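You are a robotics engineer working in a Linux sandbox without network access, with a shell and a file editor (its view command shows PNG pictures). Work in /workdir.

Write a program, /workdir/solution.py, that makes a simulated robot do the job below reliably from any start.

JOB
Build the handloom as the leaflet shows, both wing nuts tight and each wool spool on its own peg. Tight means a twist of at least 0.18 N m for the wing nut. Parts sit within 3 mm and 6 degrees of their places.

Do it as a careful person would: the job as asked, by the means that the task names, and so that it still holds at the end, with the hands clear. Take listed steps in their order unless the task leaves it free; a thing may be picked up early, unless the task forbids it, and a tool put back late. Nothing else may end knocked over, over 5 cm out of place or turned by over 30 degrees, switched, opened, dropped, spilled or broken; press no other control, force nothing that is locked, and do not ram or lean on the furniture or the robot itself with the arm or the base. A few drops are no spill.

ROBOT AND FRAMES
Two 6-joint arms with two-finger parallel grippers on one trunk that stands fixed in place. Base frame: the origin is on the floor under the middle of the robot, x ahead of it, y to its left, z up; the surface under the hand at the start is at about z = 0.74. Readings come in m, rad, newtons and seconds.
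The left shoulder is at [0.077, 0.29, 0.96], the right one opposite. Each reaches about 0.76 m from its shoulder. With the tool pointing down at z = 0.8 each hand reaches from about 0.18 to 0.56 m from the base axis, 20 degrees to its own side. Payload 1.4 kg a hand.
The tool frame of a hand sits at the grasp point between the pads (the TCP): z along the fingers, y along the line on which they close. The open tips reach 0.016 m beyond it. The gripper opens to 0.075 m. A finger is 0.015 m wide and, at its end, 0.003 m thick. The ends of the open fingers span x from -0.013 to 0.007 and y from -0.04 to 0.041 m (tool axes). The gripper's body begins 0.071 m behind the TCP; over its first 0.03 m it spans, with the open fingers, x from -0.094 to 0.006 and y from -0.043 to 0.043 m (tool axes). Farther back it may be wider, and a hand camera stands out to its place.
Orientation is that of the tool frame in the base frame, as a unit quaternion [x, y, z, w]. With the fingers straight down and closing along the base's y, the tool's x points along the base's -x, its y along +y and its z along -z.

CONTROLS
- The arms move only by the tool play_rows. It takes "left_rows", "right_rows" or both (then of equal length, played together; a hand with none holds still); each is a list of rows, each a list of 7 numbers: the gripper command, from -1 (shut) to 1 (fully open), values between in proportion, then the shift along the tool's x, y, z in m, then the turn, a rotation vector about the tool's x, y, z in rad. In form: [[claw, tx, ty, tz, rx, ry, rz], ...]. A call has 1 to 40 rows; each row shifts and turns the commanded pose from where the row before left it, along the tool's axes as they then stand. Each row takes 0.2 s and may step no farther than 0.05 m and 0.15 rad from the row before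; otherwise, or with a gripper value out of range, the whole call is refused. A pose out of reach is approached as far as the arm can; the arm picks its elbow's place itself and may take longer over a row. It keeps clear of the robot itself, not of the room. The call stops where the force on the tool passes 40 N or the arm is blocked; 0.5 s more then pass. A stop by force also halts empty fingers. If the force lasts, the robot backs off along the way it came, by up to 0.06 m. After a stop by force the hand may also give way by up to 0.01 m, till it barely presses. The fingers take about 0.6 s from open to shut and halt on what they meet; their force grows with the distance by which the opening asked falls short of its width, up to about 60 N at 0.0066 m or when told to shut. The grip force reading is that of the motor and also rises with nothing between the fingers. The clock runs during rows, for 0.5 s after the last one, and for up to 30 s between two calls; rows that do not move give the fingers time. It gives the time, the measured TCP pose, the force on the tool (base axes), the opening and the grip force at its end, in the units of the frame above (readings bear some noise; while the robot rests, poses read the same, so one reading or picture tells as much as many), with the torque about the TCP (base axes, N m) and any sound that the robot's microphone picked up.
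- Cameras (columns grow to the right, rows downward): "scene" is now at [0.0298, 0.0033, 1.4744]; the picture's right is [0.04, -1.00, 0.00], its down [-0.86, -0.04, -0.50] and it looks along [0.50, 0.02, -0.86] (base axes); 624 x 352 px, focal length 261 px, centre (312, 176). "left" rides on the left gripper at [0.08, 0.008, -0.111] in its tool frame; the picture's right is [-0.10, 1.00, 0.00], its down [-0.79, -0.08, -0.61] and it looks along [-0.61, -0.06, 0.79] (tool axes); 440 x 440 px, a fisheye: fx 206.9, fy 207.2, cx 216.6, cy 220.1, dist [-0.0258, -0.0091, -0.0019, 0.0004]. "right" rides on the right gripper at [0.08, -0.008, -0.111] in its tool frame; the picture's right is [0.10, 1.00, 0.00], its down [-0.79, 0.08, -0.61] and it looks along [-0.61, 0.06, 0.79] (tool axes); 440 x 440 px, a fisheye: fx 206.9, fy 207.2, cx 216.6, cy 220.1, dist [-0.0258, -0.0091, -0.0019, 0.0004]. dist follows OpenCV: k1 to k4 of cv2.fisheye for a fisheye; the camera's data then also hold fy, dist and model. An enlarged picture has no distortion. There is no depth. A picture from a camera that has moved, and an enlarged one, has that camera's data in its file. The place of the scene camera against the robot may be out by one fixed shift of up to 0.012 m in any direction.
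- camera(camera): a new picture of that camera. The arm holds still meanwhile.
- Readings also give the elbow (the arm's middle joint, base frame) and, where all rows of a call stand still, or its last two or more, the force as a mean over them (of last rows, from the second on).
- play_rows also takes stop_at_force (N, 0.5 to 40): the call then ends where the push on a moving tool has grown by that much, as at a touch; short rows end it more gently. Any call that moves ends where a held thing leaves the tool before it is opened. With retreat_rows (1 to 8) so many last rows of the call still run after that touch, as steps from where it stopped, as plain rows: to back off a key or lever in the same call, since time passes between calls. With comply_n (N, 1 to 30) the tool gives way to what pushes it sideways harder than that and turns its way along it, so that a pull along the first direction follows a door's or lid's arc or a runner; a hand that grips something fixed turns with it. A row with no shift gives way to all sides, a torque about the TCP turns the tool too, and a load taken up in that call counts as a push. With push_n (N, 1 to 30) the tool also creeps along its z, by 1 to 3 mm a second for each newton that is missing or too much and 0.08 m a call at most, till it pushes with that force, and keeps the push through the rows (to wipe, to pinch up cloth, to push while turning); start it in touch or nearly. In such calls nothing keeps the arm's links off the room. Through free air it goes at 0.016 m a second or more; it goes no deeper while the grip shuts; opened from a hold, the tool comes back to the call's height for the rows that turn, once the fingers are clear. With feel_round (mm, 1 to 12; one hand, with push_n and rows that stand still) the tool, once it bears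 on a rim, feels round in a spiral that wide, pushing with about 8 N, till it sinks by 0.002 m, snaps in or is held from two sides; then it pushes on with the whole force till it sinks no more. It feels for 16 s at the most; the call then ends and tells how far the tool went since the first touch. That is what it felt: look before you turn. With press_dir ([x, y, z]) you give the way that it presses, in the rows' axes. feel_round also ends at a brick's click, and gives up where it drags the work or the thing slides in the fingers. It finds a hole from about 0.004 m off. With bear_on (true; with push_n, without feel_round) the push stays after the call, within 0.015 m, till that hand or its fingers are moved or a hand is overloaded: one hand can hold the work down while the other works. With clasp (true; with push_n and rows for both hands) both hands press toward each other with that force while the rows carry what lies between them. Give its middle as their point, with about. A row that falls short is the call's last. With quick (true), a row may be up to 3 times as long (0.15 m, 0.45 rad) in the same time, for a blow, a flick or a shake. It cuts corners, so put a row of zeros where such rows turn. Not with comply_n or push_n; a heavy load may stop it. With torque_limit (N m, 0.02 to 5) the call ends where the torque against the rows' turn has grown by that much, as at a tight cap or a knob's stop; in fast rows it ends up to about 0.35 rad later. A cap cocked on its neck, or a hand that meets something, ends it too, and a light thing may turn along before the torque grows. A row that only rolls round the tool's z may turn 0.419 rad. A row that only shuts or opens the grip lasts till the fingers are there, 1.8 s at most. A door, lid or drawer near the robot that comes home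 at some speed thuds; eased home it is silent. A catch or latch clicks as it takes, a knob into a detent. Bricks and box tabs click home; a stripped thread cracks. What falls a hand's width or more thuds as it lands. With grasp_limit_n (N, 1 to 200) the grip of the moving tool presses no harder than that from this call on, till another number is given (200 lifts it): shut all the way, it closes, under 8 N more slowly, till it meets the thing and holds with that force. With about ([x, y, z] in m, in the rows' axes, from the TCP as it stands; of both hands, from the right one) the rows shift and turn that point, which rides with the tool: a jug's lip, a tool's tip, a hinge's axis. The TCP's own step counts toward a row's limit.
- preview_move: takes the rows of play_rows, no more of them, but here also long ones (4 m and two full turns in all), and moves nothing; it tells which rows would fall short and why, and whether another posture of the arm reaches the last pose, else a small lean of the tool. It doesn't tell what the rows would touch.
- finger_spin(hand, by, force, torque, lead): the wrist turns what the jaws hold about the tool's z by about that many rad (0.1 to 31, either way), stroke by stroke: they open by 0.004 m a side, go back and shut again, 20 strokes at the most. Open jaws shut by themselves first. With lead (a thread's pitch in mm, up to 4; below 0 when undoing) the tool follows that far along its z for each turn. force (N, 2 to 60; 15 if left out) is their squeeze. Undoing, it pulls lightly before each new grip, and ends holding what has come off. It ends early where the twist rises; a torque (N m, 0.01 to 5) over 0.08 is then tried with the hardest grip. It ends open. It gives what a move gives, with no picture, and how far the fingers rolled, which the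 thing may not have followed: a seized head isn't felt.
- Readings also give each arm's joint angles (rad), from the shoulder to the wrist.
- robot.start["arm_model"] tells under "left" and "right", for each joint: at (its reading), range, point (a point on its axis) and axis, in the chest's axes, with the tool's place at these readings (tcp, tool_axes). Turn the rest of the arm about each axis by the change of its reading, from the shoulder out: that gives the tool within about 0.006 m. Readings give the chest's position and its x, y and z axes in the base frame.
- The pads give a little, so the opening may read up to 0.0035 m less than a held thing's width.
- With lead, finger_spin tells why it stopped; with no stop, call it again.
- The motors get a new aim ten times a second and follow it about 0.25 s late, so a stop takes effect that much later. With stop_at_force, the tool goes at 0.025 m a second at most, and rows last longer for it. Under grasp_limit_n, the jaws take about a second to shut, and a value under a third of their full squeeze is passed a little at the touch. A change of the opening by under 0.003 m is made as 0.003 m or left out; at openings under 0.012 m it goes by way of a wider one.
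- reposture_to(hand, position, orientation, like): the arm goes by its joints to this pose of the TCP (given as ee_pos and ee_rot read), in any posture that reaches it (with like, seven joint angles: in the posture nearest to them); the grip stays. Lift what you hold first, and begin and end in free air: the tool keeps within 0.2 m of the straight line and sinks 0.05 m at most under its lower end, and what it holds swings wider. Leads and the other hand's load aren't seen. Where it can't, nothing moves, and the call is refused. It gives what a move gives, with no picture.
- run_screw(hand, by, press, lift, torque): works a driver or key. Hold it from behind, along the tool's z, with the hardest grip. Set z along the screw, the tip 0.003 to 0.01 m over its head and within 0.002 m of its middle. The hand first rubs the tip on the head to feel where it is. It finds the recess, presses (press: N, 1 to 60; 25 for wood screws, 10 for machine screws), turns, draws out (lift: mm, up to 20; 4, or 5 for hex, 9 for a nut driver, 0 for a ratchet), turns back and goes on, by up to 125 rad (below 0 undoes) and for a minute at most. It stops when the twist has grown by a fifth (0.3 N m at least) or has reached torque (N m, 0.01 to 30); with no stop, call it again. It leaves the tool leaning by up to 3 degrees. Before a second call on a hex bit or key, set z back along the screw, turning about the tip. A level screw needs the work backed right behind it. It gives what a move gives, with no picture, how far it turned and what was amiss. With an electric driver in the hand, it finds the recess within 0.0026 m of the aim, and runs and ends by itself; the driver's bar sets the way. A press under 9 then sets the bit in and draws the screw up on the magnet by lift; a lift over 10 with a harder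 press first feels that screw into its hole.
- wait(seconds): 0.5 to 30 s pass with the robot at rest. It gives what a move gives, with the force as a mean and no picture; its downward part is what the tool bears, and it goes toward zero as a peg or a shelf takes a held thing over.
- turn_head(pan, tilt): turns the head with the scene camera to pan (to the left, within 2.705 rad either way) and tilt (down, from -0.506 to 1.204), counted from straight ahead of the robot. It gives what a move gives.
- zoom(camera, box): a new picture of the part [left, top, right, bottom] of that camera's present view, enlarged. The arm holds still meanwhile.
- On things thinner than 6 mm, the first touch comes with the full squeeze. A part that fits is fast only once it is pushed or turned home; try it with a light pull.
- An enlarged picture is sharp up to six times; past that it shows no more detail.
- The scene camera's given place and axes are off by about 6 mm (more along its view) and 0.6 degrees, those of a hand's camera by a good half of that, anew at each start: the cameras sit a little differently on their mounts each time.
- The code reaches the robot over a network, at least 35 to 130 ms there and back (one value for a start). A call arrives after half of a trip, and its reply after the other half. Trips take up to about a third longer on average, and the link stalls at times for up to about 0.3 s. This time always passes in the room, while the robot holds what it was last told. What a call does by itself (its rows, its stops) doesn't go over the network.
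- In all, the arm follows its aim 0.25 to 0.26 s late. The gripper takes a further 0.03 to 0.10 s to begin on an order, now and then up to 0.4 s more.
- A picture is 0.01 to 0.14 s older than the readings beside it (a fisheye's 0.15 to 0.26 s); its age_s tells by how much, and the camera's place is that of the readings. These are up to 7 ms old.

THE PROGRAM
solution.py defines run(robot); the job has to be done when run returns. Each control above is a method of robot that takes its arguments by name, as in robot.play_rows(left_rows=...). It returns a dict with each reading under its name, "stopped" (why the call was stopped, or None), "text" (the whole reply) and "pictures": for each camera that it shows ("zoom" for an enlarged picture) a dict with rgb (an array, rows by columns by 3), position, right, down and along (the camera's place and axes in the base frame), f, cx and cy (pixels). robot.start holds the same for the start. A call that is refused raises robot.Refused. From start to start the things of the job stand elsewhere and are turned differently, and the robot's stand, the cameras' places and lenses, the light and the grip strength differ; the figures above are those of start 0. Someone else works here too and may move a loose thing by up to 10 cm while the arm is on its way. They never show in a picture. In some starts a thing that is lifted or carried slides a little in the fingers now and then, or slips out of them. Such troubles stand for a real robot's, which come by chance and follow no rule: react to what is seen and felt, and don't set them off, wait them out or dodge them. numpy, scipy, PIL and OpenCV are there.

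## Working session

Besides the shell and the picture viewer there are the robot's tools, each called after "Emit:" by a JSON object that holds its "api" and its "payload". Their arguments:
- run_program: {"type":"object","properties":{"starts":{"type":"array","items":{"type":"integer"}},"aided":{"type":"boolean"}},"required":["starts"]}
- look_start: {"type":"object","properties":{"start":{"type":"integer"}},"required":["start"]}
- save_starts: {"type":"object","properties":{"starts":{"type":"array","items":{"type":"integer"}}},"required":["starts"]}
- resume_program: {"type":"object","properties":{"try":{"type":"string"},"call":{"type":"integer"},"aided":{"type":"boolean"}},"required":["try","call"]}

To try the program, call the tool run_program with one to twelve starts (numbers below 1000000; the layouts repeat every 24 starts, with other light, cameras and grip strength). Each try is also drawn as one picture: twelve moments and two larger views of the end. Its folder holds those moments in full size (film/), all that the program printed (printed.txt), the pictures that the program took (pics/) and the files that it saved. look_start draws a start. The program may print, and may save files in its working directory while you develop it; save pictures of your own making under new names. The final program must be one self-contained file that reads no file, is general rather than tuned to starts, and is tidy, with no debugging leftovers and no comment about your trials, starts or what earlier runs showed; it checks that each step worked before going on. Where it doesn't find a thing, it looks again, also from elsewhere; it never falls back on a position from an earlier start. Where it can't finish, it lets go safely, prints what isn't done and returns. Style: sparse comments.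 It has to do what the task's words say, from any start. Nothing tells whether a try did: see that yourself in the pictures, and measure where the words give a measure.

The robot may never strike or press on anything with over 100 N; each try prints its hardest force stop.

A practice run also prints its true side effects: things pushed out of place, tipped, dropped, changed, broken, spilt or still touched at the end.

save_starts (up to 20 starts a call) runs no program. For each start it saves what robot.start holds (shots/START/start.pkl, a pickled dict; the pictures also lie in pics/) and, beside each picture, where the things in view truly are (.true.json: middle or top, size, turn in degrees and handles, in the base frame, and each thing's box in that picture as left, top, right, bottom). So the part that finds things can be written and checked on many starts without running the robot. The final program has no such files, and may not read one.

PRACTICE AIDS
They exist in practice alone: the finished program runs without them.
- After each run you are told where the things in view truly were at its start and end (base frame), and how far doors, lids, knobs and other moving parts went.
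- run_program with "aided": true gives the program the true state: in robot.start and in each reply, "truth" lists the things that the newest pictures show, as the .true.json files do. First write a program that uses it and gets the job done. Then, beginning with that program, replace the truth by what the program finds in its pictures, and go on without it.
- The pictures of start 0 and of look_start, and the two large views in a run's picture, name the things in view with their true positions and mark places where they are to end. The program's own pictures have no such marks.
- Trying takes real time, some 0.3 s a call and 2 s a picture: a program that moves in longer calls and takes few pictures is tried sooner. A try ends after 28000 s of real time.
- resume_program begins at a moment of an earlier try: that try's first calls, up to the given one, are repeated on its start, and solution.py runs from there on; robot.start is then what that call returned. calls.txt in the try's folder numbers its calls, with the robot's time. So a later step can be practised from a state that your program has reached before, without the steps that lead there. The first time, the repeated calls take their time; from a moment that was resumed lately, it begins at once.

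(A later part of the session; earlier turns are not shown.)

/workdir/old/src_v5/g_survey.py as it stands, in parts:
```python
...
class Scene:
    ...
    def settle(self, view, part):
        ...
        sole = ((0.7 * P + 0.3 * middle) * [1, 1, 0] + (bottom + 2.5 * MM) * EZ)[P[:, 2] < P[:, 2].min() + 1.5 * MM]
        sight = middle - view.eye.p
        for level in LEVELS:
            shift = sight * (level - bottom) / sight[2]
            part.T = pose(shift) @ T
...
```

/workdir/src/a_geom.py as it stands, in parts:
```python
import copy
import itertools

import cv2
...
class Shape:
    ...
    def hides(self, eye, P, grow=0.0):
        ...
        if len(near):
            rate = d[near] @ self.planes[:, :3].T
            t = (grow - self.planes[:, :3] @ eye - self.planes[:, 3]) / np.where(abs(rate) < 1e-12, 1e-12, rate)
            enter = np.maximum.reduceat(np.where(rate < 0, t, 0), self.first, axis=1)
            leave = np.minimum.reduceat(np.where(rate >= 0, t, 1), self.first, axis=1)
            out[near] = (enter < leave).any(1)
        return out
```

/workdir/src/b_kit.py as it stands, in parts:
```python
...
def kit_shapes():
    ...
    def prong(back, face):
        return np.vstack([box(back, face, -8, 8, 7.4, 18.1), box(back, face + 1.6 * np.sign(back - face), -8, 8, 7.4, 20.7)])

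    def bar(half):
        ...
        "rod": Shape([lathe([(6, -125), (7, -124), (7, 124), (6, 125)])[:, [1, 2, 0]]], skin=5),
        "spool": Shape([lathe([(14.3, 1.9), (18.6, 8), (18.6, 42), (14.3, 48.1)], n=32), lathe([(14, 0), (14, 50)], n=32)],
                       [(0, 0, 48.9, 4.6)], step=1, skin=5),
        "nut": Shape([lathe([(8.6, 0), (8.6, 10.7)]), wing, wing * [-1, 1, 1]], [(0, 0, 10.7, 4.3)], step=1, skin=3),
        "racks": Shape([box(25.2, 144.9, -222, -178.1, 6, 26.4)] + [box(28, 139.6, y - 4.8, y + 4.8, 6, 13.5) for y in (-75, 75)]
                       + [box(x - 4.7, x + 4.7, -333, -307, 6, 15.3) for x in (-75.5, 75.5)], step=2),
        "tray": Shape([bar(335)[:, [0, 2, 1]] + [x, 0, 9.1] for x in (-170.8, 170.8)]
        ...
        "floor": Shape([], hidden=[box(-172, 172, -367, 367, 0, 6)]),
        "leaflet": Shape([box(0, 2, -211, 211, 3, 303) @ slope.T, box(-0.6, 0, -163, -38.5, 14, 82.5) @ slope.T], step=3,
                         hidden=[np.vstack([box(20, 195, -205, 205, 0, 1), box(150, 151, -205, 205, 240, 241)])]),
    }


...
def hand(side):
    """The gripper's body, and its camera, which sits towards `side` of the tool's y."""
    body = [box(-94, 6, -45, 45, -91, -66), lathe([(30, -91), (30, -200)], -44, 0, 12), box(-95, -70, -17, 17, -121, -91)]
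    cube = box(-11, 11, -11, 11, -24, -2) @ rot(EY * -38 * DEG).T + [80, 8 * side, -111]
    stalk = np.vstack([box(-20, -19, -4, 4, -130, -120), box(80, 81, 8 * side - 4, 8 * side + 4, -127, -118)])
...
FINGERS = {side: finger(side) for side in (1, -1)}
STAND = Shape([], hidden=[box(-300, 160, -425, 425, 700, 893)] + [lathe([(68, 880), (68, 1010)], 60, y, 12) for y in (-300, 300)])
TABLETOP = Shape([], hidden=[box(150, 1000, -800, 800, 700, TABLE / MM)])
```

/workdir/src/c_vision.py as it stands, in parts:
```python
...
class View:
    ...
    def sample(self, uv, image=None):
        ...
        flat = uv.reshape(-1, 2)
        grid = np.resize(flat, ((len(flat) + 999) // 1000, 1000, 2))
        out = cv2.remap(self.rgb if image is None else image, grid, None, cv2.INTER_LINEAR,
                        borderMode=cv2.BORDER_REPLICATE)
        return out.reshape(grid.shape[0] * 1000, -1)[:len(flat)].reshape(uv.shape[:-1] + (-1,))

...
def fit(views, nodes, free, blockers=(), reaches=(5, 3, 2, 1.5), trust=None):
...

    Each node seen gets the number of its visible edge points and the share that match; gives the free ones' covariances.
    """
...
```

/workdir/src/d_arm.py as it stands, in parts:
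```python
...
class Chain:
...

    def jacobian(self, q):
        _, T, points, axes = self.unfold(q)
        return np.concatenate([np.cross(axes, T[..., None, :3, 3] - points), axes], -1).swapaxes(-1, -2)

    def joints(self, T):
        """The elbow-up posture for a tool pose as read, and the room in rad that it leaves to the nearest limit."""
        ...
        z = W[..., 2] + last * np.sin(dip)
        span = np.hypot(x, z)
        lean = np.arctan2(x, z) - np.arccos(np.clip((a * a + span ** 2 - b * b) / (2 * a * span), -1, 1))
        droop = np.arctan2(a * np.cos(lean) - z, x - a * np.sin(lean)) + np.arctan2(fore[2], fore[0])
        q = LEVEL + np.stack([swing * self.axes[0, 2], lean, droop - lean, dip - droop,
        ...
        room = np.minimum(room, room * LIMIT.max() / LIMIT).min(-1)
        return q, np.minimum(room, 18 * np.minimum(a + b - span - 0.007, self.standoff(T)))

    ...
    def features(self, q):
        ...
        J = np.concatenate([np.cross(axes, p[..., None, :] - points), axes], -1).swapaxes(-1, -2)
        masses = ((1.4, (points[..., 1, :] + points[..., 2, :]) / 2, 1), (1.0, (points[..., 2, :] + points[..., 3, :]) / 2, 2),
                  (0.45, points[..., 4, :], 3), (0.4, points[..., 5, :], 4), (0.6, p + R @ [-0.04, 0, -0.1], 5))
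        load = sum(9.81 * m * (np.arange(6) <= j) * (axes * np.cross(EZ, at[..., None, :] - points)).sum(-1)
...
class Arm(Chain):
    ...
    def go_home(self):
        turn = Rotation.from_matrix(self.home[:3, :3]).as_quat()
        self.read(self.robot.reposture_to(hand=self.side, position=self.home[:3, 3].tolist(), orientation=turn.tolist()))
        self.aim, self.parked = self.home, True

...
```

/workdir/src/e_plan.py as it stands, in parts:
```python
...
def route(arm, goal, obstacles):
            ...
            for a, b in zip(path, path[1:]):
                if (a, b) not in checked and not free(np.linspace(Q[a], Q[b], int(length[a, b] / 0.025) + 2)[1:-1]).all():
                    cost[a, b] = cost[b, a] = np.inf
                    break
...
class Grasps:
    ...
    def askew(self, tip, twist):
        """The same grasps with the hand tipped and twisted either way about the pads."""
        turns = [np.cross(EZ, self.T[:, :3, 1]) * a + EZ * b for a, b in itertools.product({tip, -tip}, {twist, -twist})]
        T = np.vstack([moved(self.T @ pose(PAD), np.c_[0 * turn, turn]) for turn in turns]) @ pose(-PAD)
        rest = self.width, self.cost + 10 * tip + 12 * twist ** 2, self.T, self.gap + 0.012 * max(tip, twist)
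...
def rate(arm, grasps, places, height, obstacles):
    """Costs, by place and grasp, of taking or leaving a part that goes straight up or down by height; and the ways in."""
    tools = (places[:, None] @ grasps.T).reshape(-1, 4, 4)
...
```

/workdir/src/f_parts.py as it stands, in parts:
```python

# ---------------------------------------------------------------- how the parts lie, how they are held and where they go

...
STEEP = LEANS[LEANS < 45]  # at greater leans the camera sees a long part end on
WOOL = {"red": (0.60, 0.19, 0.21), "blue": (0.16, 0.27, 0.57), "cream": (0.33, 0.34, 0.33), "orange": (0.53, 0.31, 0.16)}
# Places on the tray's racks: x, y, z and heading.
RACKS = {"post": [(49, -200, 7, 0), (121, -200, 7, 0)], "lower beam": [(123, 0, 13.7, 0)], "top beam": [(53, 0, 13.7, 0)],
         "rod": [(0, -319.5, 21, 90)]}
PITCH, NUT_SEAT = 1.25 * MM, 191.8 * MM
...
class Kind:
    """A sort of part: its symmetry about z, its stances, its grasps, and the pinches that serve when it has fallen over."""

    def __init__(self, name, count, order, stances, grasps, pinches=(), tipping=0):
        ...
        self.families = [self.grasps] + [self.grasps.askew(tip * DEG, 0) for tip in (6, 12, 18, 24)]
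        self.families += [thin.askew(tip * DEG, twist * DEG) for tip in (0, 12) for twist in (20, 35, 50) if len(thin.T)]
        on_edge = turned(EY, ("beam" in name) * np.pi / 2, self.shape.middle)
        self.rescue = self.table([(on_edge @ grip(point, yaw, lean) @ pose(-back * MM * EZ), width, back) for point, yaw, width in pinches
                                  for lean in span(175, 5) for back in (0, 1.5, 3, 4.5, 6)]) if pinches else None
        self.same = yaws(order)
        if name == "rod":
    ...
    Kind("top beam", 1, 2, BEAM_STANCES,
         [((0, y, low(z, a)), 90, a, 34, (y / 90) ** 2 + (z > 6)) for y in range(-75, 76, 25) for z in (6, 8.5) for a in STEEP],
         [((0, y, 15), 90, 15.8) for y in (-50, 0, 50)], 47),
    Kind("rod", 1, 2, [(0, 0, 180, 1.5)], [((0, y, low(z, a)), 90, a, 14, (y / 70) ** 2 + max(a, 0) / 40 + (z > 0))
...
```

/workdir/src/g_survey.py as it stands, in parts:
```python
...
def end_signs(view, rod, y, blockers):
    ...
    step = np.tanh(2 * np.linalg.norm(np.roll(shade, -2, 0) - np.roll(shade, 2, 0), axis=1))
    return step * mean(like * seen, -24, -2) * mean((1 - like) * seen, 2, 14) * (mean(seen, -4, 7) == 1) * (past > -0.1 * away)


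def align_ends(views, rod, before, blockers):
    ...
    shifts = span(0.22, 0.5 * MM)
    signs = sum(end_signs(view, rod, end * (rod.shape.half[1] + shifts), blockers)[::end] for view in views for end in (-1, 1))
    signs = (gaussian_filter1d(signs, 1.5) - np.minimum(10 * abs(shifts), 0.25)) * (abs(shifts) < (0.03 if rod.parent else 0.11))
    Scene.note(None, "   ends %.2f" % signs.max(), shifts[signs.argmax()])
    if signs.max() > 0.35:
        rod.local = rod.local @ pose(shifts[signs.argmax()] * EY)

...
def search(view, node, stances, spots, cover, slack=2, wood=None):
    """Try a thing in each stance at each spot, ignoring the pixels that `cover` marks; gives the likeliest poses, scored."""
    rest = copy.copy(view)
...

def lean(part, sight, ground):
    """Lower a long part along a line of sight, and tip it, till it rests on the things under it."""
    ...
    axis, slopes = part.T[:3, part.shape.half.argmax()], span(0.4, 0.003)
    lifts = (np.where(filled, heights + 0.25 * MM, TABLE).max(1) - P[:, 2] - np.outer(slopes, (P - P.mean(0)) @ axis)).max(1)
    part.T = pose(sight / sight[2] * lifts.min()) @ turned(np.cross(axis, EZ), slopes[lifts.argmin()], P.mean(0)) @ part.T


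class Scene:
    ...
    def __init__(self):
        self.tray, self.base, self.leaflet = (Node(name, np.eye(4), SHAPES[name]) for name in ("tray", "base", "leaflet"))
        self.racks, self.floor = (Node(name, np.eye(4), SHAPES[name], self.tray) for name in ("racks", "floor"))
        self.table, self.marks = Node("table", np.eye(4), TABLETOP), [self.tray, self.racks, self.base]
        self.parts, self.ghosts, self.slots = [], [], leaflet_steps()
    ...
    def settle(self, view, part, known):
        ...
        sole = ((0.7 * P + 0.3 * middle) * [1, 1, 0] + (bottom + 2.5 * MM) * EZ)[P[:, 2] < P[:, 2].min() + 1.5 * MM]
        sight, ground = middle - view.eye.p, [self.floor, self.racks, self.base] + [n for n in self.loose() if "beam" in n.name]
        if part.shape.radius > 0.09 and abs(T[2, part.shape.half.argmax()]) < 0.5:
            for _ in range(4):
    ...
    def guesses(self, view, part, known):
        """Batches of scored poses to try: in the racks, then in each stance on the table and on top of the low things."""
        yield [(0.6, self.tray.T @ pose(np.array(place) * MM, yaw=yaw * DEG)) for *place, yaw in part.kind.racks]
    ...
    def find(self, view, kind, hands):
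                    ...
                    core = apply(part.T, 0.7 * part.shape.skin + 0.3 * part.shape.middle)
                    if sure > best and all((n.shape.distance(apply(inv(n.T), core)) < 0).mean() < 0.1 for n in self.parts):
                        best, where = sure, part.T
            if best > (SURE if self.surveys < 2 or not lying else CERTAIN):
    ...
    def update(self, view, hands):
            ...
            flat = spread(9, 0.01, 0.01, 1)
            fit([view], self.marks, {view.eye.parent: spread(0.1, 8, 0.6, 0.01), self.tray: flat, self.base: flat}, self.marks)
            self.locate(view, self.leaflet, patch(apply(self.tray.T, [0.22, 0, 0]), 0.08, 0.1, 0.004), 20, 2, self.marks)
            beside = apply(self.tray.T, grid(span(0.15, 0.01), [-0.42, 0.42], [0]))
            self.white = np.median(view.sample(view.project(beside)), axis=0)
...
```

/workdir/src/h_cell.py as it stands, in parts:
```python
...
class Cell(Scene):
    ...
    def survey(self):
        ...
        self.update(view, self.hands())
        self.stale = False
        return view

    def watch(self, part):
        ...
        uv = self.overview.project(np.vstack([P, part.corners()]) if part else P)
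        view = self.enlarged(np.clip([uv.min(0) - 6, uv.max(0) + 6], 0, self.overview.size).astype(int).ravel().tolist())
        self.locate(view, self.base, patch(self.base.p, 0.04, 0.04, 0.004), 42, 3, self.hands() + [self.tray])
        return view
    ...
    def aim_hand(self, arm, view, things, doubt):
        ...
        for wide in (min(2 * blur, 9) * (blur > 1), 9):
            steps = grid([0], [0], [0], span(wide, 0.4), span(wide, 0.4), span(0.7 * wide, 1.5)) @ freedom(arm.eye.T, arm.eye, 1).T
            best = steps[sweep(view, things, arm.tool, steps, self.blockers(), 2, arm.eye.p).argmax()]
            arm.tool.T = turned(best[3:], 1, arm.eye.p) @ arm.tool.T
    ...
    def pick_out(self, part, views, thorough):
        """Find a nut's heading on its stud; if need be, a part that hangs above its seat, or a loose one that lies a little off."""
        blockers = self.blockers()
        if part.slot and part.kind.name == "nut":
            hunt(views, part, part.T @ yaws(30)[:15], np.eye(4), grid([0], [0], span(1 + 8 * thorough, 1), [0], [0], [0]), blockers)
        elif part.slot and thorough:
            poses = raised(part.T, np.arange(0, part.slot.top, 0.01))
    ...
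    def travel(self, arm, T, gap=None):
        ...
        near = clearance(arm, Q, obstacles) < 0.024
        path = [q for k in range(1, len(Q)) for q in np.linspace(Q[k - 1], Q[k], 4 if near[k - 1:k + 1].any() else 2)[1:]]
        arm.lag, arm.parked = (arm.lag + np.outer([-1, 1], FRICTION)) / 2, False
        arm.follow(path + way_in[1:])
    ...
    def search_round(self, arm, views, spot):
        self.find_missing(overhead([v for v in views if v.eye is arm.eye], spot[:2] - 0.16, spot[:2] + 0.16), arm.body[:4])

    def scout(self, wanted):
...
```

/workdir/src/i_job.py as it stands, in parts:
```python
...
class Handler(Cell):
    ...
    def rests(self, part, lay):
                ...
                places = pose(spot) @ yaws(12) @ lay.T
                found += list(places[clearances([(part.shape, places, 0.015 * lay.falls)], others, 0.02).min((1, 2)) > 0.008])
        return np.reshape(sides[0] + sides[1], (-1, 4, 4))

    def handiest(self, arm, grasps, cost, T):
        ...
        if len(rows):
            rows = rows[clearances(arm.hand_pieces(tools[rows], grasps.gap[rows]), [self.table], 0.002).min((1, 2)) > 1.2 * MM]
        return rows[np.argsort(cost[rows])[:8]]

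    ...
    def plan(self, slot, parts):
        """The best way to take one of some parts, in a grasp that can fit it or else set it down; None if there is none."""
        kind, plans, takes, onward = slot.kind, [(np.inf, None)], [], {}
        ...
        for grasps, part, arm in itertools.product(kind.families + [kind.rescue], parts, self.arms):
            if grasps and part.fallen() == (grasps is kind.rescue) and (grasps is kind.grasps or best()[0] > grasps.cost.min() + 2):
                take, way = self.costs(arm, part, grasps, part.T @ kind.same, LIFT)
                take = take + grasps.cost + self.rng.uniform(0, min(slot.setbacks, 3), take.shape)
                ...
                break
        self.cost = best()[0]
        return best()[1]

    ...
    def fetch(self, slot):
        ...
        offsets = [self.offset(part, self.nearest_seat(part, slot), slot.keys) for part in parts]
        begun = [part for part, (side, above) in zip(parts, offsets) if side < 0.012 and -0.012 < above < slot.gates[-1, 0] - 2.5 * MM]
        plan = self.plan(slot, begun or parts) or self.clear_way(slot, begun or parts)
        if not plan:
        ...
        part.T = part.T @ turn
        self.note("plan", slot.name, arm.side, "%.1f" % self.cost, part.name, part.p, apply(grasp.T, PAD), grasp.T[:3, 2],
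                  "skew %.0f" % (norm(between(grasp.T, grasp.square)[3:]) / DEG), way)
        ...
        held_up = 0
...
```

```bash
cd /workdir && grep -l "Traceback" runs/03[5-9]*/log.txt runs/04*/log.txt; cat > /tmp/e5.py <<'E'
exec(open('/tmp/ed.py').read())
# ---- a
sub('a_geom.py','''import copy
import itertools
''','''"""Builds the handloom.

The kit is known by its shapes. Fitting them to the cameras' pictures tells where the parts lie and where the hands
truly are. Each part is brought to its place in short moves with a look after each, and is checked once it is let go.
After any setback the table is surveyed afresh and the step is planned again.
"""
import contextlib
import copy
import itertools
''')
# ---- b
sub('b_kit.py','''        return np.vstack([box(back, face, -8, 8, 7.4, 18.1), box(back, face + 1.6 * np.sign(back - face), -8, 8, 7.4, 20.7)])
''','''        bevel = face + 1.6 * np.sign(back - face)
        return np.vstack([box(back, face, -8, 8, 7.4, 18.1), box(back, bevel, -8, 8, 7.4, 20.7)])
''')
sub('b_kit.py','''        "spool": Shape([lathe([(14.3, 1.9), (18.6, 8), (18.6, 42), (14.3, 48.1)], n=32), lathe([(14, 0), (14, 50)], n=32)],
                       [(0, 0, 48.9, 4.6)], step=1, skin=5),
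''','''        "spool": Shape([lathe([(14.3, 1.9), (18.6, 8), (18.6, 42), (14.3, 48.1)], n=32),
                        lathe([(14, 0), (14, 50)], n=32)], [(0, 0, 48.9, 4.6)], step=1, skin=5),
''')
sub('b_kit.py','''6, 26.4)] + [box(28, 139.6''','''6, 26.4)]
                       + [box(28, 139.6''')
sub('b_kit.py','''        "leaflet": Shape([box(0, 2, -211, 211, 3, 303) @ slope.T, box(-0.6, 0, -163, -38.5, 14, 82.5) @ slope.T], step=3,
                         hidden=[np.vstack([box(20, 195, -205, 205, 0, 1), box(150, 151, -205, 205, 240, 241)])]),
''','''        "leaflet": Shape([box(0, 2, -211, 211, 3, 303) @ slope.T, box(-0.6, 0, -163, -38.5, 14, 82.5) @ slope.T],
                         hidden=[np.vstack([box(20, 195, -205, 205, 0, 1), box(150, 151, -205, 205, 240, 241)])],
                         step=3),
''')
sub('b_kit.py','''-44, 0, 12), box(-95, -70''','''-44, 0, 12),
            box(-95, -70''')
sub('b_kit.py','''700, 893)] + [lathe''','''700, 893)]
              + [lathe''')
# ---- c
sub('c_vision.py','''    Each node seen gets the number of its visible edge points and the share that match; gives the free ones' covariances.''',
'''    Each node gets the number of its visible edge points and the share that match. Gives the free nodes' covariances.''')
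# ---- d
sub('d_arm.py','''        masses = ((1.4, (points[..., 1, :] + points[..., 2, :]) / 2, 1), (1.0, (points[..., 2, :] + points[..., 3, :]) / 2, 2),
''','''        masses = ((1.4, points[..., 1:3, :].mean(-2), 1), (1.0, points[..., 2:4, :].mean(-2), 2),
''')
sub('d_arm.py','''        turn = Rotation.from_matrix(self.home[:3, :3]).as_quat()
        self.read(self.robot.reposture_to(hand=self.side, position=self.home[:3, 3].tolist(), orientation=turn.tolist()))
''','''        place, turn = self.home[:3, 3].tolist(), Rotation.from_matrix(self.home[:3, :3]).as_quat().tolist()
        self.read(self.robot.reposture_to(hand=self.side, position=place, orientation=turn))
''')
# ---- e
sub('e_plan.py','''                if (a, b) not in checked and not free(np.linspace(Q[a], Q[b], int(length[a, b] / 0.025) + 2)[1:-1]).all():
''','''                leg = np.linspace(Q[a], Q[b], int(length[a, b] / 0.025) + 2)[1:-1]
                if (a, b) not in checked and not free(leg).all():
''')
sub('e_plan.py','''        turns = [np.cross(EZ, self.T[:, :3, 1]) * a + EZ * b for a, b in itertools.product({tip, -tip}, {twist, -twist})]
''','''        across = np.cross(EZ, self.T[:, :3, 1])
        turns = [across * a + EZ * b for a, b in itertools.product({tip, -tip}, {twist, -twist})]
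''')
sub('e_plan.py','''    """Costs, by place and grasp, of taking or leaving a part that goes straight up or down by height; and the ways in."""''',
'''    """Costs and ways in, by place and grasp, of taking or leaving a part that goes straight up or down by height."""''')
# ---- f
sub('f_parts.py','''how the parts lie, how they are held and where they go''','''stances, grasps and places of the parts''')
sub('f_parts.py','''(0.33, 0.34, 0.33), "orange"''','''(0.33, 0.34, 0.33),
        "orange"''')
sub('f_parts.py','''(123, 0, 13.7, 0)], "top beam": [(53, 0, 13.7, 0)],
         "rod"''','''(123, 0, 13.7, 0)],
         "top beam": [(53, 0, 13.7, 0)], "rod"''')
sub('f_parts.py','''    """A sort of part: its symmetry about z, its stances, its grasps, and the pinches that serve when it has fallen over."""''',
'''    """A sort of part: its symmetry about z, its stances, its grasps, and pinches for when it has fallen over."""''')
sub('f_parts.py','''        self.families += [thin.askew(tip * DEG, twist * DEG) for tip in (0, 12) for twist in (20, 35, 50) if len(thin.T)]
''','''        if len(thin.T):
            self.families += [thin.askew(tip * DEG, twist * DEG) for tip in (0, 12) for twist in (20, 35, 50)]
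''')
sub('f_parts.py','''        self.rescue = self.table([(on_edge @ grip(point, yaw, lean) @ pose(-back * MM * EZ), width, back) for point, yaw, width in pinches
                                  for lean in span(175, 5) for back in (0, 1.5, 3, 4.5, 6)]) if pinches else None
''','''        rows = [(on_edge @ grip(point, yaw, lean) @ pose(-back * MM * EZ), width, back)
                for point, yaw, width in pinches for lean in span(175, 5) for back in (0, 1.5, 3, 4.5, 6)]
        self.rescue = self.table(rows) if rows else None
''')
sub('f_parts.py','''(y / 90) ** 2 + (z > 6)) for y in range''','''(y / 90) ** 2 + (z > 6))
          for y in range''')
# ---- g
sub('g_survey.py','''    return step * mean(like * seen, -24, -2) * mean((1 - like) * seen, 2, 14) * (mean(seen, -4, 7) == 1) * (past > -0.1 * away)
''','''    in_view = (mean(seen, -4, 7) == 1) & (past > -0.1 * away)
    return step * mean(like * seen, -24, -2) * mean((1 - like) * seen, 2, 14) * in_view
''')
sub('g_survey.py','''    signs = sum(end_signs(view, rod, end * (rod.shape.half[1] + shifts), blockers)[::end] for view in views for end in (-1, 1))
    signs = (gaussian_filter1d(signs, 1.5) - np.minimum(10 * abs(shifts), 0.25)) * (abs(shifts) < (0.03 if rod.parent else 0.11))
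''','''    signs = sum(end_signs(view, rod, end * (rod.shape.half[1] + shifts), blockers)[::end]
                for view in views for end in (-1, 1))
    signs = gaussian_filter1d(signs, 1.5) - np.minimum(10 * abs(shifts), 0.25)
    signs *= abs(shifts) < (0.03 if rod.parent else 0.11)
''')
sub('g_survey.py','''    """Try a thing in each stance at each spot, ignoring the pixels that `cover` marks; gives the likeliest poses, scored."""''',
'''    """Try a thing in each stance at each spot, ignoring the pixels that `cover` marks; gives the best poses, scored."""''')
sub('g_survey.py','''    lifts = (np.where(filled, heights + 0.25 * MM, TABLE).max(1) - P[:, 2] - np.outer(slopes, (P - P.mean(0)) @ axis)).max(1)
    part.T = pose(sight / sight[2] * lifts.min()) @ turned(np.cross(axis, EZ), slopes[lifts.argmin()], P.mean(0)) @ part.T
''','''    depths = np.where(filled, heights + 0.25 * MM, TABLE).max(1) - P[:, 2]
    lifts = (depths - np.outer(slopes, (P - P.mean(0)) @ axis)).max(1)
    tipped = turned(np.cross(axis, EZ), slopes[lifts.argmin()], P.mean(0))
    part.T = pose(sight / sight[2] * lifts.min()) @ tipped @ part.T
''')
sub('g_survey.py','''        self.tray, self.base, self.leaflet = (Node(name, np.eye(4), SHAPES[name]) for name in ("tray", "base", "leaflet"))
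        self.racks, self.floor = (Node(name, np.eye(4), SHAPES[name], self.tray) for name in ("racks", "floor"))
''','''        self.tray, self.base, self.leaflet = (Node(n, np.eye(4), SHAPES[n]) for n in ("tray", "base", "leaflet"))
        self.racks, self.floor = (Node(n, np.eye(4), SHAPES[n], self.tray) for n in ("racks", "floor"))
''')
sub('g_survey.py','''        sight, ground = middle - view.eye.p, [self.floor, self.racks, self.base] + [n for n in self.loose() if "beam" in n.name]
''','''        sight = middle - view.eye.p
        ground = [self.floor, self.racks, self.base] + [n for n in self.loose() if "beam" in n.name]
''')
sub('g_survey.py','''in the racks, then in each stance on the table and on top of the low things."""''','''in the racks, then in each stance on the table and on the low things."""''')
sub('g_survey.py','''                    if sure > best and all((n.shape.distance(apply(inv(n.T), core)) < 0).mean() < 0.1 for n in self.parts):
''','''                    overlaps = [(n.shape.distance(apply(inv(n.T), core)) < 0).mean() for n in self.parts]
                    if sure > best and max(overlaps, default=0) < 0.1:
''')
sub('g_survey.py','''            fit([view], self.marks, {view.eye.parent: spread(0.1, 8, 0.6, 0.01), self.tray: flat, self.base: flat}, self.marks)
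            self.locate(view, self.leaflet, patch(apply(self.tray.T, [0.22, 0, 0]), 0.08, 0.1, 0.004), 20, 2, self.marks)
''','''            free = {view.eye.parent: spread(0.1, 8, 0.6, 0.01), self.tray: flat, self.base: flat}
            fit([view], self.marks, free, self.marks)
            behind = apply(self.tray.T, [0.22, 0, 0])
            self.locate(view, self.leaflet, patch(behind, 0.08, 0.1, 0.004), 20, 2, self.marks)
''')
# ---- h
sub('h_cell.py','''        view = self.enlarged(np.clip([uv.min(0) - 6, uv.max(0) + 6], 0, self.overview.size).astype(int).ravel().tolist())
''','''        frame = np.clip([uv.min(0) - 6, uv.max(0) + 6], 0, self.overview.size)
        view = self.enlarged(frame.astype(int).ravel().tolist())
''')
sub('h_cell.py','''            steps = grid([0], [0], [0], span(wide, 0.4), span(wide, 0.4), span(0.7 * wide, 1.5)) @ freedom(arm.eye.T, arm.eye, 1).T
''','''            tries = grid([0], [0], [0], span(wide, 0.4), span(wide, 0.4), span(0.7 * wide, 1.5))
            steps = tries @ freedom(arm.eye.T, arm.eye, 1).T
''')
sub('h_cell.py','''        """Find a nut's heading on its stud; if need be, a part that hangs above its seat, or a loose one that lies a little off."""''',
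'''        """Find a nut's heading on its stud; if need be, a part that hangs above its seat or lies a little off."""''')
sub('h_cell.py','''            hunt(views, part, part.T @ yaws(30)[:15], np.eye(4), grid([0], [0], span(1 + 8 * thorough, 1), [0], [0], [0]), blockers)
''','''            tries = grid([0], [0], span(1 + 8 * thorough, 1), [0], [0], [0])
            hunt(views, part, part.T @ yaws(30)[:15], np.eye(4), tries, blockers)
''')
sub('h_cell.py','''        path = [q for k in range(1, len(Q)) for q in np.linspace(Q[k - 1], Q[k], 4 if near[k - 1:k + 1].any() else 2)[1:]]
''','''        path = [q for a, b, slow in zip(Q, Q[1:], near[:-1] | near[1:]) for q in np.linspace(a, b, 2 + 2 * slow)[1:]]
''')
sub('h_cell.py','''        self.find_missing(overhead([v for v in views if v.eye is arm.eye], spot[:2] - 0.16, spot[:2] + 0.16), arm.body[:4])
''','''        view = overhead([v for v in views if v.eye is arm.eye], spot[:2] - 0.16, spot[:2] + 0.16)
        self.find_missing(view, arm.body[:4])
''')
sub('h_cell.py','''        self.stale = False
        return view
''','''        self.stale = False
        return view  # dev
''')
# ---- i
sub('i_job.py','''                found += list(places[clearances([(part.shape, places, 0.015 * lay.falls)], others, 0.02).min((1, 2)) > 0.008])
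''','''                spare = clearances([(part.shape, places, 0.015 * lay.falls)], others, 0.02).min((1, 2))
                found += list(places[spare > 0.008])
''')
sub('i_job.py','''            rows = rows[clearances(arm.hand_pieces(tools[rows], grasps.gap[rows]), [self.table], 0.002).min((1, 2)) > 1.2 * MM]
''','''            spare = clearances(arm.hand_pieces(tools[rows], grasps.gap[rows]), [self.table], 0.002).min((1, 2))
            rows = rows[spare > 1.2 * MM]
''')
sub('i_job.py','''in a grasp that can fit it or else set it down; None if there is none."""''','''in a grasp that can fit it or else set it down; or None."""''')
sub('i_job.py','''            if grasps and part.fallen() == (grasps is kind.rescue) and (grasps is kind.grasps or best()[0] > grasps.cost.min() + 2):
''','''            suited = grasps and part.fallen() == (grasps is kind.rescue)
            if suited and (grasps is kind.grasps or best()[0] > grasps.cost.min() + 2):
''')
sub('i_job.py','''        self.cost = best()[0]
''','''        self.cost = best()[0]  # dev
''')
sub('i_job.py','''        begun = [part for part, (side, above) in zip(parts, offsets) if side''','''        begun = [part for part, (side, above) in zip(parts, offsets)
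                 if side''')
sub('i_job.py','''        self.note("plan", slot.name, arm.side, "%.1f" % self.cost, part.name, part.p, apply(grasp.T, PAD), grasp.T[:3, 2],
                  "skew''','''        self.note("plan", slot.name, arm.side, "%.1f" % self.cost, part.name, part.p, apply(grasp.T, PAD), grasp.T[:3, 2], "skew''')
sub('i_job.py','''        """Approach and look till the key points, which ride with the tool, are where they would be with it at where()."""''',
'''        """Approach and look till the key points, which ride with the tool, are where they would be at where()."""''')
sub('i_job.py','''        part.local = pose(slid[:3, 3] * [1, 0, 1] + PAD, rot(rotvec(slid[:3, :3]) * EY)) @ pose(-PAD) @ inv(grasp.square)
''','''        squared = pose(slid[:3, 3] * [1, 0, 1] + PAD, rot(rotvec(slid[:3, :3]) * EY))
        part.local = squared @ pose(-PAD) @ inv(grasp.square)
''')
sub('i_job.py','''lining it up afresh at each of a slot's gates."""''','''lining it up at each of a slot's gates."""''')
sub('i_job.py','''0.014 * EZ, lambda: apply(part.local, keys), close, look)''','''0.014 * EZ, lambda: apply(part.local, keys),
                           close, look)''')
sub('i_job.py','''            if len(self.handiest(arm, grasp, grasp.cost, lay.T)):
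                places, onward = self.onward(part, self.slot_for(part), lay)
                cost, way = self.costs(arm, part, grasp, places, LIFT) if len(places) else (np.full((1, 1), np.inf), None)
                if np.isfinite(cost.min()):
''','''            handy = len(self.handiest(arm, grasp, grasp.cost, lay.T))
            places, onward = self.onward(part, self.slot_for(part), lay) if handy else ((), ())
            if len(places):
                cost, way = self.costs(arm, part, grasp, places, LIFT)
                if np.isfinite(cost.min()):
''')
sub('i_job.py','''            part.name, part.colour = (slot.name, WOOL[slot.name.split()[0]]) if slot.kind.name == "spool" else (part.name, None)
''','''            if slot.kind.name == "spool":
                part.name, part.colour = slot.name, np.array(WOOL[slot.name.split()[0]])
''')
# ---- j
sub('j_job.py','''        """Grip the nut and turn it, in short steps near the beam; gives the greatest twist, and whether the nut stalled."""''',
'''        """Grip the nut and turn it, in short steps near the beam; gives the greatest twist and whether it stalled."""''')
sub('j_job.py','''            self.swing(arm, nut, start, (done + np.arange(1, more + 1)) * NOTCH, 6 * MM if snug else 3 * MM * (to_go > 5.5))
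''','''            press = 6 * MM if snug else 3 * MM * (to_go > 5.5)
            self.swing(arm, nut, start, (done + np.arange(1, more + 1)) * NOTCH, press)
''')
sub('j_job.py','''        self.note("stroke", arm.side, "n %d turn %.0f to go %.1f gap %.1f %.1f idle %.2f" % (
            notches''','''        self.note("stroke", arm.side, "n %d turn %.0f to go %.1f gap %.1f %.1f idle %.2f" % (notches''')
sub('j_job.py','''        """Turn a nut down its stud, stroke by stroke, till it is tight; the first one halts on the way for the rod's sake."""''',
'''        """Turn a nut down its stud till it is tight; with the first, halt once on the way to check the rod."""''')
sub('j_job.py','''                if worth[side, np.rint(np.linspace(now, now + swing, 72) / NOTCH).astype(int)[2:] % 72, lean].min() < -3:
''','''                passed = np.rint(np.linspace(now, now + swing, 72) / NOTCH).astype(int)[2:] % 72
                if worth[side, passed, lean].min() < -3:
''')
sub('j_job.py','''        for arm in self.arms:
            arm.go_home()
        self.robot.turn_head(pan=0.0, tilt=1.04)
''','''        for arm in self.arms:
            with contextlib.suppress(self.robot.Refused):
                arm.go_home()
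        self.robot.turn_head(pan=0.0, tilt=1.04)
''')
sub('j_job.py','''            except (Setback, self.robot.Refused) as why:
                self.note("SETBACK", slot.name, why)
                self.stale, slot.setbacks = True, slot.setbacks + 1
                if slot.setbacks > 11:
                    print("giving up:", why)
                    return
''','''            except self.troubles as why:
                self.note("SETBACK", slot.name, why)
                print("setback with the %s: %s" % (slot.name, why))
                self.stale, slot.setbacks = True, slot.setbacks + 1
                if slot.setbacks > 11:
                    return
''')
sub('j_job.py','''            except (Setback, self.robot.Refused) as why:
                print("while standing down:", why)
''','''            except self.troubles as why:
                print("setback while standing down:", why)
''')
sub('j_job.py','''class Job(Handler):
''','''class Job(Handler):
    @property
    def troubles(self):
        """What a step may fail with: a check, a refused call, or a fit or plan with nothing to go on."""
        return Setback, self.robot.Refused, ValueError, IndexError, StopIteration

''')
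E
python3 /tmp/e5.py && cat > mk.sh <<'E'
#!/bin/bash
# mk.sh experiment.py: solution.py = src + hooks + experiment;  mk.sh: the release build
cd /workdir
if [ -n "$1" ]; then cat src/*.py hook.py $1 > solution.py; else cat src/*.py | grep -vE '^ *(self|Scene)\.note\(|# dev$' > solution.py; fi
python3 -m py_compile solution.py && wc -l solution.py
E
./mk.sh && awk 'length>120 {print FNR": "length": "$0}' solution.py; grep -n "note" solution.py
```

```text
runs/039_start47/log.txt
2099 solution.py
```

```bash
cd /workdir && cat > tools/lint.py <<'E'
import ast,sys,builtins,collections
src=open('/workdir/solution.py').read();tree=ast.parse(src)
loads=collections.Counter(n.id for n in ast.walk(tree) if isinstance(n,ast.Name) and isinstance(n.ctx,ast.Load))
attrs=collections.Counter(n.attr for n in ast.walk(tree) if isinstance(n,ast.Attribute) and isinstance(n.ctx,ast.Load))
top=set()
for n in tree.body:
    if isinstance(n,(ast.FunctionDef,ast.ClassDef)): top.add(n.name)
    elif isinstance(n,(ast.Import,ast.ImportFrom)): top|={a.asname or a.name for a in n.names}
    elif isinstance(n,ast.Assign): top|={m.id for t in n.targets for m in ast.walk(t) if isinstance(m,ast.Name)}
print('unused top',[t for t in top if not loads[t]])
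print('unused attrs',{n.attr for n in ast.walk(tree) if isinstance(n,ast.Attribute) and isinstance(n.ctx,ast.Store) and not attrs[n.attr]})
print('unused methods',[f.name for c in tree.body if isinstance(c,ast.ClassDef) for f in c.body if isinstance(f,ast.FunctionDef) and not attrs[f.name] and f.name[:2]!='__'])
defined={n.attr for n in ast.walk(tree) if isinstance(n,ast.Attribute) and isinstance(n.ctx,ast.Store)}|{f.name for f in ast.walk(tree) if isinstance(f,ast.FunctionDef)}
print('self attrs never set',{n.attr for n in ast.walk(tree) if isinstance(n,ast.Attribute) and isinstance(n.value,ast.Name) and n.value.id in('self','arm','part','slot','nut','lay','kind','grasp','grasps','node','view','job') and n.attr not in defined})
funcs=[f for n in tree.body for f in ([n] if isinstance(n,ast.FunctionDef) else n.body if isinstance(n,ast.ClassDef) else []) if isinstance(f,ast.FunctionDef)]
for f in funcs:
    st={n.id for n in ast.walk(f) if isinstance(n,ast.Name) and isinstance(n.ctx,ast.Store)}|{a.arg for a in ast.walk(f) if isinstance(a,ast.arg)}|{g.name for g in ast.walk(f) if isinstance(g,ast.FunctionDef) and g is not f}|{h.name for h in ast.walk(f) if isinstance(h,ast.ExceptHandler)}
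    ld={n.id for n in ast.walk(f) if isinstance(n,ast.Name) and isinstance(n.ctx,ast.Load)}
    if st-ld-{'_',None}: print(f.name,'unused',st-ld-{'_',None})
    und=ld-st-top-set(dir(builtins))
    if und: print(f.name,'UNDEFINED',und)
    if st&top: print(f.name,'shadows',st&top)
E
python3 tools/lint.py; grep -n "#" solution.py | grep -v -- "-----"
```

```text
unused top ['run']
unused attrs set()
unused methods ['jacobian']
self attrs never set set()
hides shadows {'rate'}
sample shadows {'grid'}
overhead shadows {'low'}
joints shadows {'lean', 'span'}
route shadows {'low'}
grip shadows {'lean'}
low shadows {'lean'}
__init__ shadows {'lean'}
calibrate unused {'self'}
tour shadows {'lean'}
steer unused {'self'}
in_hand unused {'self'}
swing unused {'self'}
next_stroke shadows {'lean'}
screw shadows {'lean'}
191:# Each part's frame has z up and x away from the robot, as it stands in the finished loom.
264:# Upper arm, forearm and wrist, from the shoulder, with the upper arm upright and the rest level.
977:STEEP = LEANS[LEANS < 45]  # at greater leans the camera sees a long part end on
980:# Places on the tray's racks: x, y, z and heading.
984:CREEP = 1.3  # mm allowed for the loose rod's creeping to the left while the first nut is turned
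1838:        if part.kind.name != "rod":  # which this hand sees end on
1883:SNUG, FIRM, TIGHT = 0.13, 0.22, 0.33  # N m, with room for the error of the reading
1953:            # Bearing down starts the thread, and at the end keeps the loom from turning along.
```

```bash
cd /workdir && cat > /tmp/e6.py <<'E'
exec(open('/tmp/ed.py').read())
import re
sub('d_arm.py','''    def jacobian(self, q):
        _, T, points, axes = self.unfold(q)
        return np.concatenate([np.cross(axes, T[..., None, :3, 3] - points), axes], -1).swapaxes(-1, -2)

''','')
sub('g_survey.py','def lean(part, sight, ground):','def bed_down(part, sight, ground):')
sub('g_survey.py','                lean(part, sight,','                bed_down(part, sight,')
p='/workdir/src/f_parts.py';s=open(p).read();s=re.sub(r'\blow\(','deep(',s)
s=s.replace('''def deep(z, lean):
''','''def deep(z, lean):
    """The pads' height at which leaning fingertips reach as far down as upright ones with the pads at z."""
''');open(p,'w').write(s)
sub('a_geom.py','''            rate = d[near] @ self.planes[:, :3].T
            t = (grow - self.planes[:, :3] @ eye - self.planes[:, 3]) / np.where(abs(rate) < 1e-12, 1e-12, rate)
            enter = np.maximum.reduceat(np.where(rate < 0, t, 0), self.first, axis=1)
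            leave = np.minimum.reduceat(np.where(rate >= 0, t, 1), self.first, axis=1)
''','''            rise = d[near] @ self.planes[:, :3].T
            t = (grow - self.planes[:, :3] @ eye - self.planes[:, 3]) / np.where(abs(rise) < 1e-12, 1e-12, rise)
            enter = np.maximum.reduceat(np.where(rise < 0, t, 0), self.first, axis=1)
            leave = np.minimum.reduceat(np.where(rise >= 0, t, 1), self.first, axis=1)
''')
sub('c_vision.py','''        grid = np.resize(flat, ((len(flat) + 999) // 1000, 1000, 2))
        out = cv2.remap(self.rgb if image is None else image, grid, None, cv2.INTER_LINEAR,
                        borderMode=cv2.BORDER_REPLICATE)
        return out.reshape(grid.shape[0] * 1000, -1)''','''        rows = np.resize(flat, ((len(flat) + 999) // 1000, 1000, 2))
        out = cv2.remap(self.rgb if image is None else image, rows, None, cv2.INTER_LINEAR,
                        borderMode=cv2.BORDER_REPLICATE)
        return out.reshape(len(rows) * 1000, -1)''')
sub('d_arm.py','''        span = np.hypot(x, z)
        lean = np.arctan2(x, z) - np.arccos(np.clip((a * a + span ** 2 - b * b) / (2 * a * span), -1, 1))
''','''        reach = np.hypot(x, z)
        lean = np.arctan2(x, z) - np.arccos(np.clip((a * a + reach ** 2 - b * b) / (2 * a * reach), -1, 1))
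''')
sub('d_arm.py','a + b - span - 0.007','a + b - reach - 0.007')
E
python3 /tmp/e6.py && ./mk.sh && python3 tools/lint.py | grep -v "unused {'self'}"; awk 'length>120 {print FNR": "length": "$0}' solution.py; (timeout 500 ./py /tmp/p.py 0 1 2 3 4 5 6 7 8 9 10 11 > /tmp/o1 2>&1 &  timeout 500 ./py /tmp/p.py 12 13 14 15 16 17 18 19 20 21 22 23 > /tmp/o2 2>&1; wait); cat /tmp/o1 /tmp/o2 | cut -c1-200
```

```text
2096 solution.py
unused top ['run']
unused attrs set()
unused methods []
self attrs never set set()
== 0 [330.  11.] 36 s 
== 1 [430. -89.] 36 s 
== 2 [380. -39.] 55 s 
== 3 [444.  46.] 28 s 
   tight travel heddle rod [25, 25, 25, 23, 24, 23, 22, 24, 25, 25, 25, 25, 25, 25, 25, 25, 25, 25, 25, 25, 25, 25, 23, 24, 20, 19, 19, 16, 14, 13, 13, 13, 10, 10, 10, 10, 10, 10, 10, 10]
== 4 [380. -39.] 52 s oraspo:l0.1 16s
== 5 [380.  11.] 32 s 
== 6 [ 380. -140.] 41 s 
== 7 [380. -89.] 44 s rigbra:l7.2>r1.4 16s
== 8 [380.  11.] 44 s 
   tight withdraw heddle rod [10, 9, 7, 7, 7, 7, 7, 7, 7, 9, 10, 13, 13, 17]
== 9 [380. -39.] 51 s 
== 10 [330.  11.] 50 s 
== 12 [380.  60.] 43 s 
== 13 [380. -39.] 71 s lefwinnut:r7.8>r1.3(t6 r4 n22 any 220) 15s rigwinnut:FAIL missing
== 14 [380.  60.] 46 s 
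== 15 [380. -89.] 49 s 
== 16 [380.  60.] 43 s 
== 17 [380.  11.] 51 s rigwinnut:FAIL missing
== 18 [ 330. -140.] 60 s lefbra:l8.7>r1.4 17s rigwinnut:l12.9s23>r1.3(t8 r3 n19 any 195) 15s
== 19 [430. -39.] 52 s 
== 20 [380.  11.] 62 s 
```

```bash
cd /workdir && cat > /tmp/e7.py <<'E'
exec(open('/tmp/ed.py').read())
sub('j_job.py','''        self.doubt_rod()
        if not nut.tight and not (halt and turns_to_go(nut) < 2.5):
''','''        self.doubt_rod()
        if nut.tight:
            print("the %s is tight; twist read: %.2f N m" % (nut.slot.name, max(stalls)))
        elif not (halt and turns_to_go(nut) < 2.5):
''')
E
python3 /tmp/e7.py && ./mk.sh && python3 tools/lint.py | grep -v "unused {'self'}" && sed -n '/    def screw/,$p' solution.py
```

```text
2098 solution.py
unused top ['run']
unused attrs set()
unused methods []
self attrs never set set()
    def screw(self, nut):
        """Turn a nut down its stud till it is tight; with the first, halt once on the way to check the rod."""
        worth, ways = self.wrench(nut)
        halt = turns_to_go(nut) > 2.5 and not any(part.tight for part in self.parts)
        arm = last = None
        snug, tight, stalls = False, False, []
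        for _ in range(90):
            side, lean, heading, notches = self.next_stroke(nut, worth, last, snug)
            swing = None
            if last == (side, lean):
                now = yaw_of(arm.tool.T @ inv(NUT_GRIPS[lean]))
                swing = (heading - now + 0.5) % (2 * np.pi) - 0.5
                passed = np.rint(np.linspace(now, now + swing, 72) / NOTCH).astype(int)[2:] % 72
                if worth[side, passed, lean].min() < -3:
                    swing = None
            arm, last = self.arms[side], (side, lean)
            way = ways[side, round(heading / NOTCH) % 72, lean]
            self.surround(arm, nut, pose(yaw=heading) @ NUT_GRIPS[lean], way, swing, snug)
            across = abs(wrap(heading - yaw_of(nut.T), np.pi))
            if 15 * DEG < across < 82 * DEG:
                continue
            twist, stalled = self.stroke(arm, nut, notches, snug)
            to_go = turns_to_go(nut)
            snug = snug or (to_go < 1.6 and twist > SNUG)
            stalls = stalls + [twist] if stalled else []
            tight = twist > TIGHT or sum(t > FIRM for t in stalls) > 1
            if len(stalls) > 3 or (tight and to_go < 0.8) or (halt and to_go < 1.4):
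                break
        self.withdraw(arm)
        self.inspect(arm, nut, True)
        nut.tight = tight and turns_to_go(nut) < 1.6
        self.doubt_rod()
        if nut.tight:
            print("the %s is tight; twist read: %.2f N m" % (nut.slot.name, max(stalls)))
        elif not (halt and turns_to_go(nut) < 2.5):
            raise Setback("the nut does not come tight")

    def doubt_rod(self):
        slot = next(slot for slot in self.slots if slot.kind.name == "rod")
        if any(part.tight for part in self.parts):
            slot.seats[:, 1, 3] = 0
        if slot.part:
            self.seat(slot.part, slot)
            slot.part.doubted = True

    def recover(self):
        """After a setback: see what the hands still hold, draw them out and go over the table again."""
        for arm in self.arms:
            if arm.held:
                arm.jaws(0)
            if arm.held and arm.gap < EMPTY:
                self.lose(arm.held)
                arm.held = arm.bound = None
            if arm.bound:
                self.let_go(arm)
            elif not arm.held and arm.claw == -1 and arm.gap > EMPTY:
                arm.unclamp(arm.gap + SPARE)
        self.survey()

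    def work_on(self, slot):
        """Take the next step towards filling a slot."""
        def at_hand():
            return any(map(slot.suits, self.parts))

        holder = next((arm for arm in self.arms if arm.held), None)
        if holder and slot.suits(holder.held) and not slot.part:
            self.deliver(holder, slot)
        elif holder:
            self.set_down(holder)
        elif slot.part and slot.part.doubted:
            self.verify(slot)
        elif slot.part:
            self.screw(slot.part)
        elif at_hand():
            self.fetch(slot)
        else:
            self.survey()
            if not at_hand() and slot.setbacks % 2:
                self.verify(slot)
            if not at_hand() and not slot.part:
                self.scout(at_hand)
                if not at_hand():
                    raise Setback("the %s is not to be found" % slot.name)

    def prepare(self):
        for arm in self.arms:
            with contextlib.suppress(self.robot.Refused):
                arm.go_home()
        self.robot.turn_head(pan=0.0, tilt=1.04)

    def undone(self):
        return [slot for slot in self.slots if not slot.done()]

    def build(self):
        """Work through the leaflet's steps, and go over the finished loom once more."""
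        for _ in range(200):
            slots = self.undone() or self.slots[-1:]
            slot = min(slots, key=lambda s: s.setbacks // 4) if slots[0].kind.name == "spool" else slots[0]
            untried = [arm for arm in self.arms if not arm.toured]
            try:
                if self.stale or slot.done():
                    self.recover()
                    if not self.undone():
                        return
                elif untried:
                    self.tour(untried[-1])
                else:
                    self.work_on(slot)
            except self.troubles as why:
                print("setback with the %s: %s" % (slot.name, why))
                self.stale, slot.setbacks = True, slot.setbacks + 1
                if slot.setbacks > 11:
                    return

    def stand_down(self):
        """Leave nothing in the hands, and draw them clear."""
        for step, arm in itertools.product((self.set_down, self.put_back, self.park), self.arms):
            try:
                if arm.bound:
                    self.let_go(arm)
                if arm.held or step == self.park:
                    step(arm)
            except self.troubles as why:
                print("setback while standing down:", why)


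def run(robot):
    job = Job(robot)
    job.prepare()
    job.build()
    if job.undone():
        job.stand_down()
        print("not done:", ", ".join(slot.name for slot in job.undone()))
    else:
        print("the loom is built")
```

```bash
cd /workdir && python3 - <<'E'
exec(open('/tmp/ed.py').read())
sub('j_job.py','(halt and to_go < 1.4):','(halt and to_go < 1.4 and not stalled):')
E
./mk.sh && cp solution.py old/release_1.py && mkdir -p old/src_v9 && cp src/*.py old/src_v9/
```

```text
2098 solution.py
```

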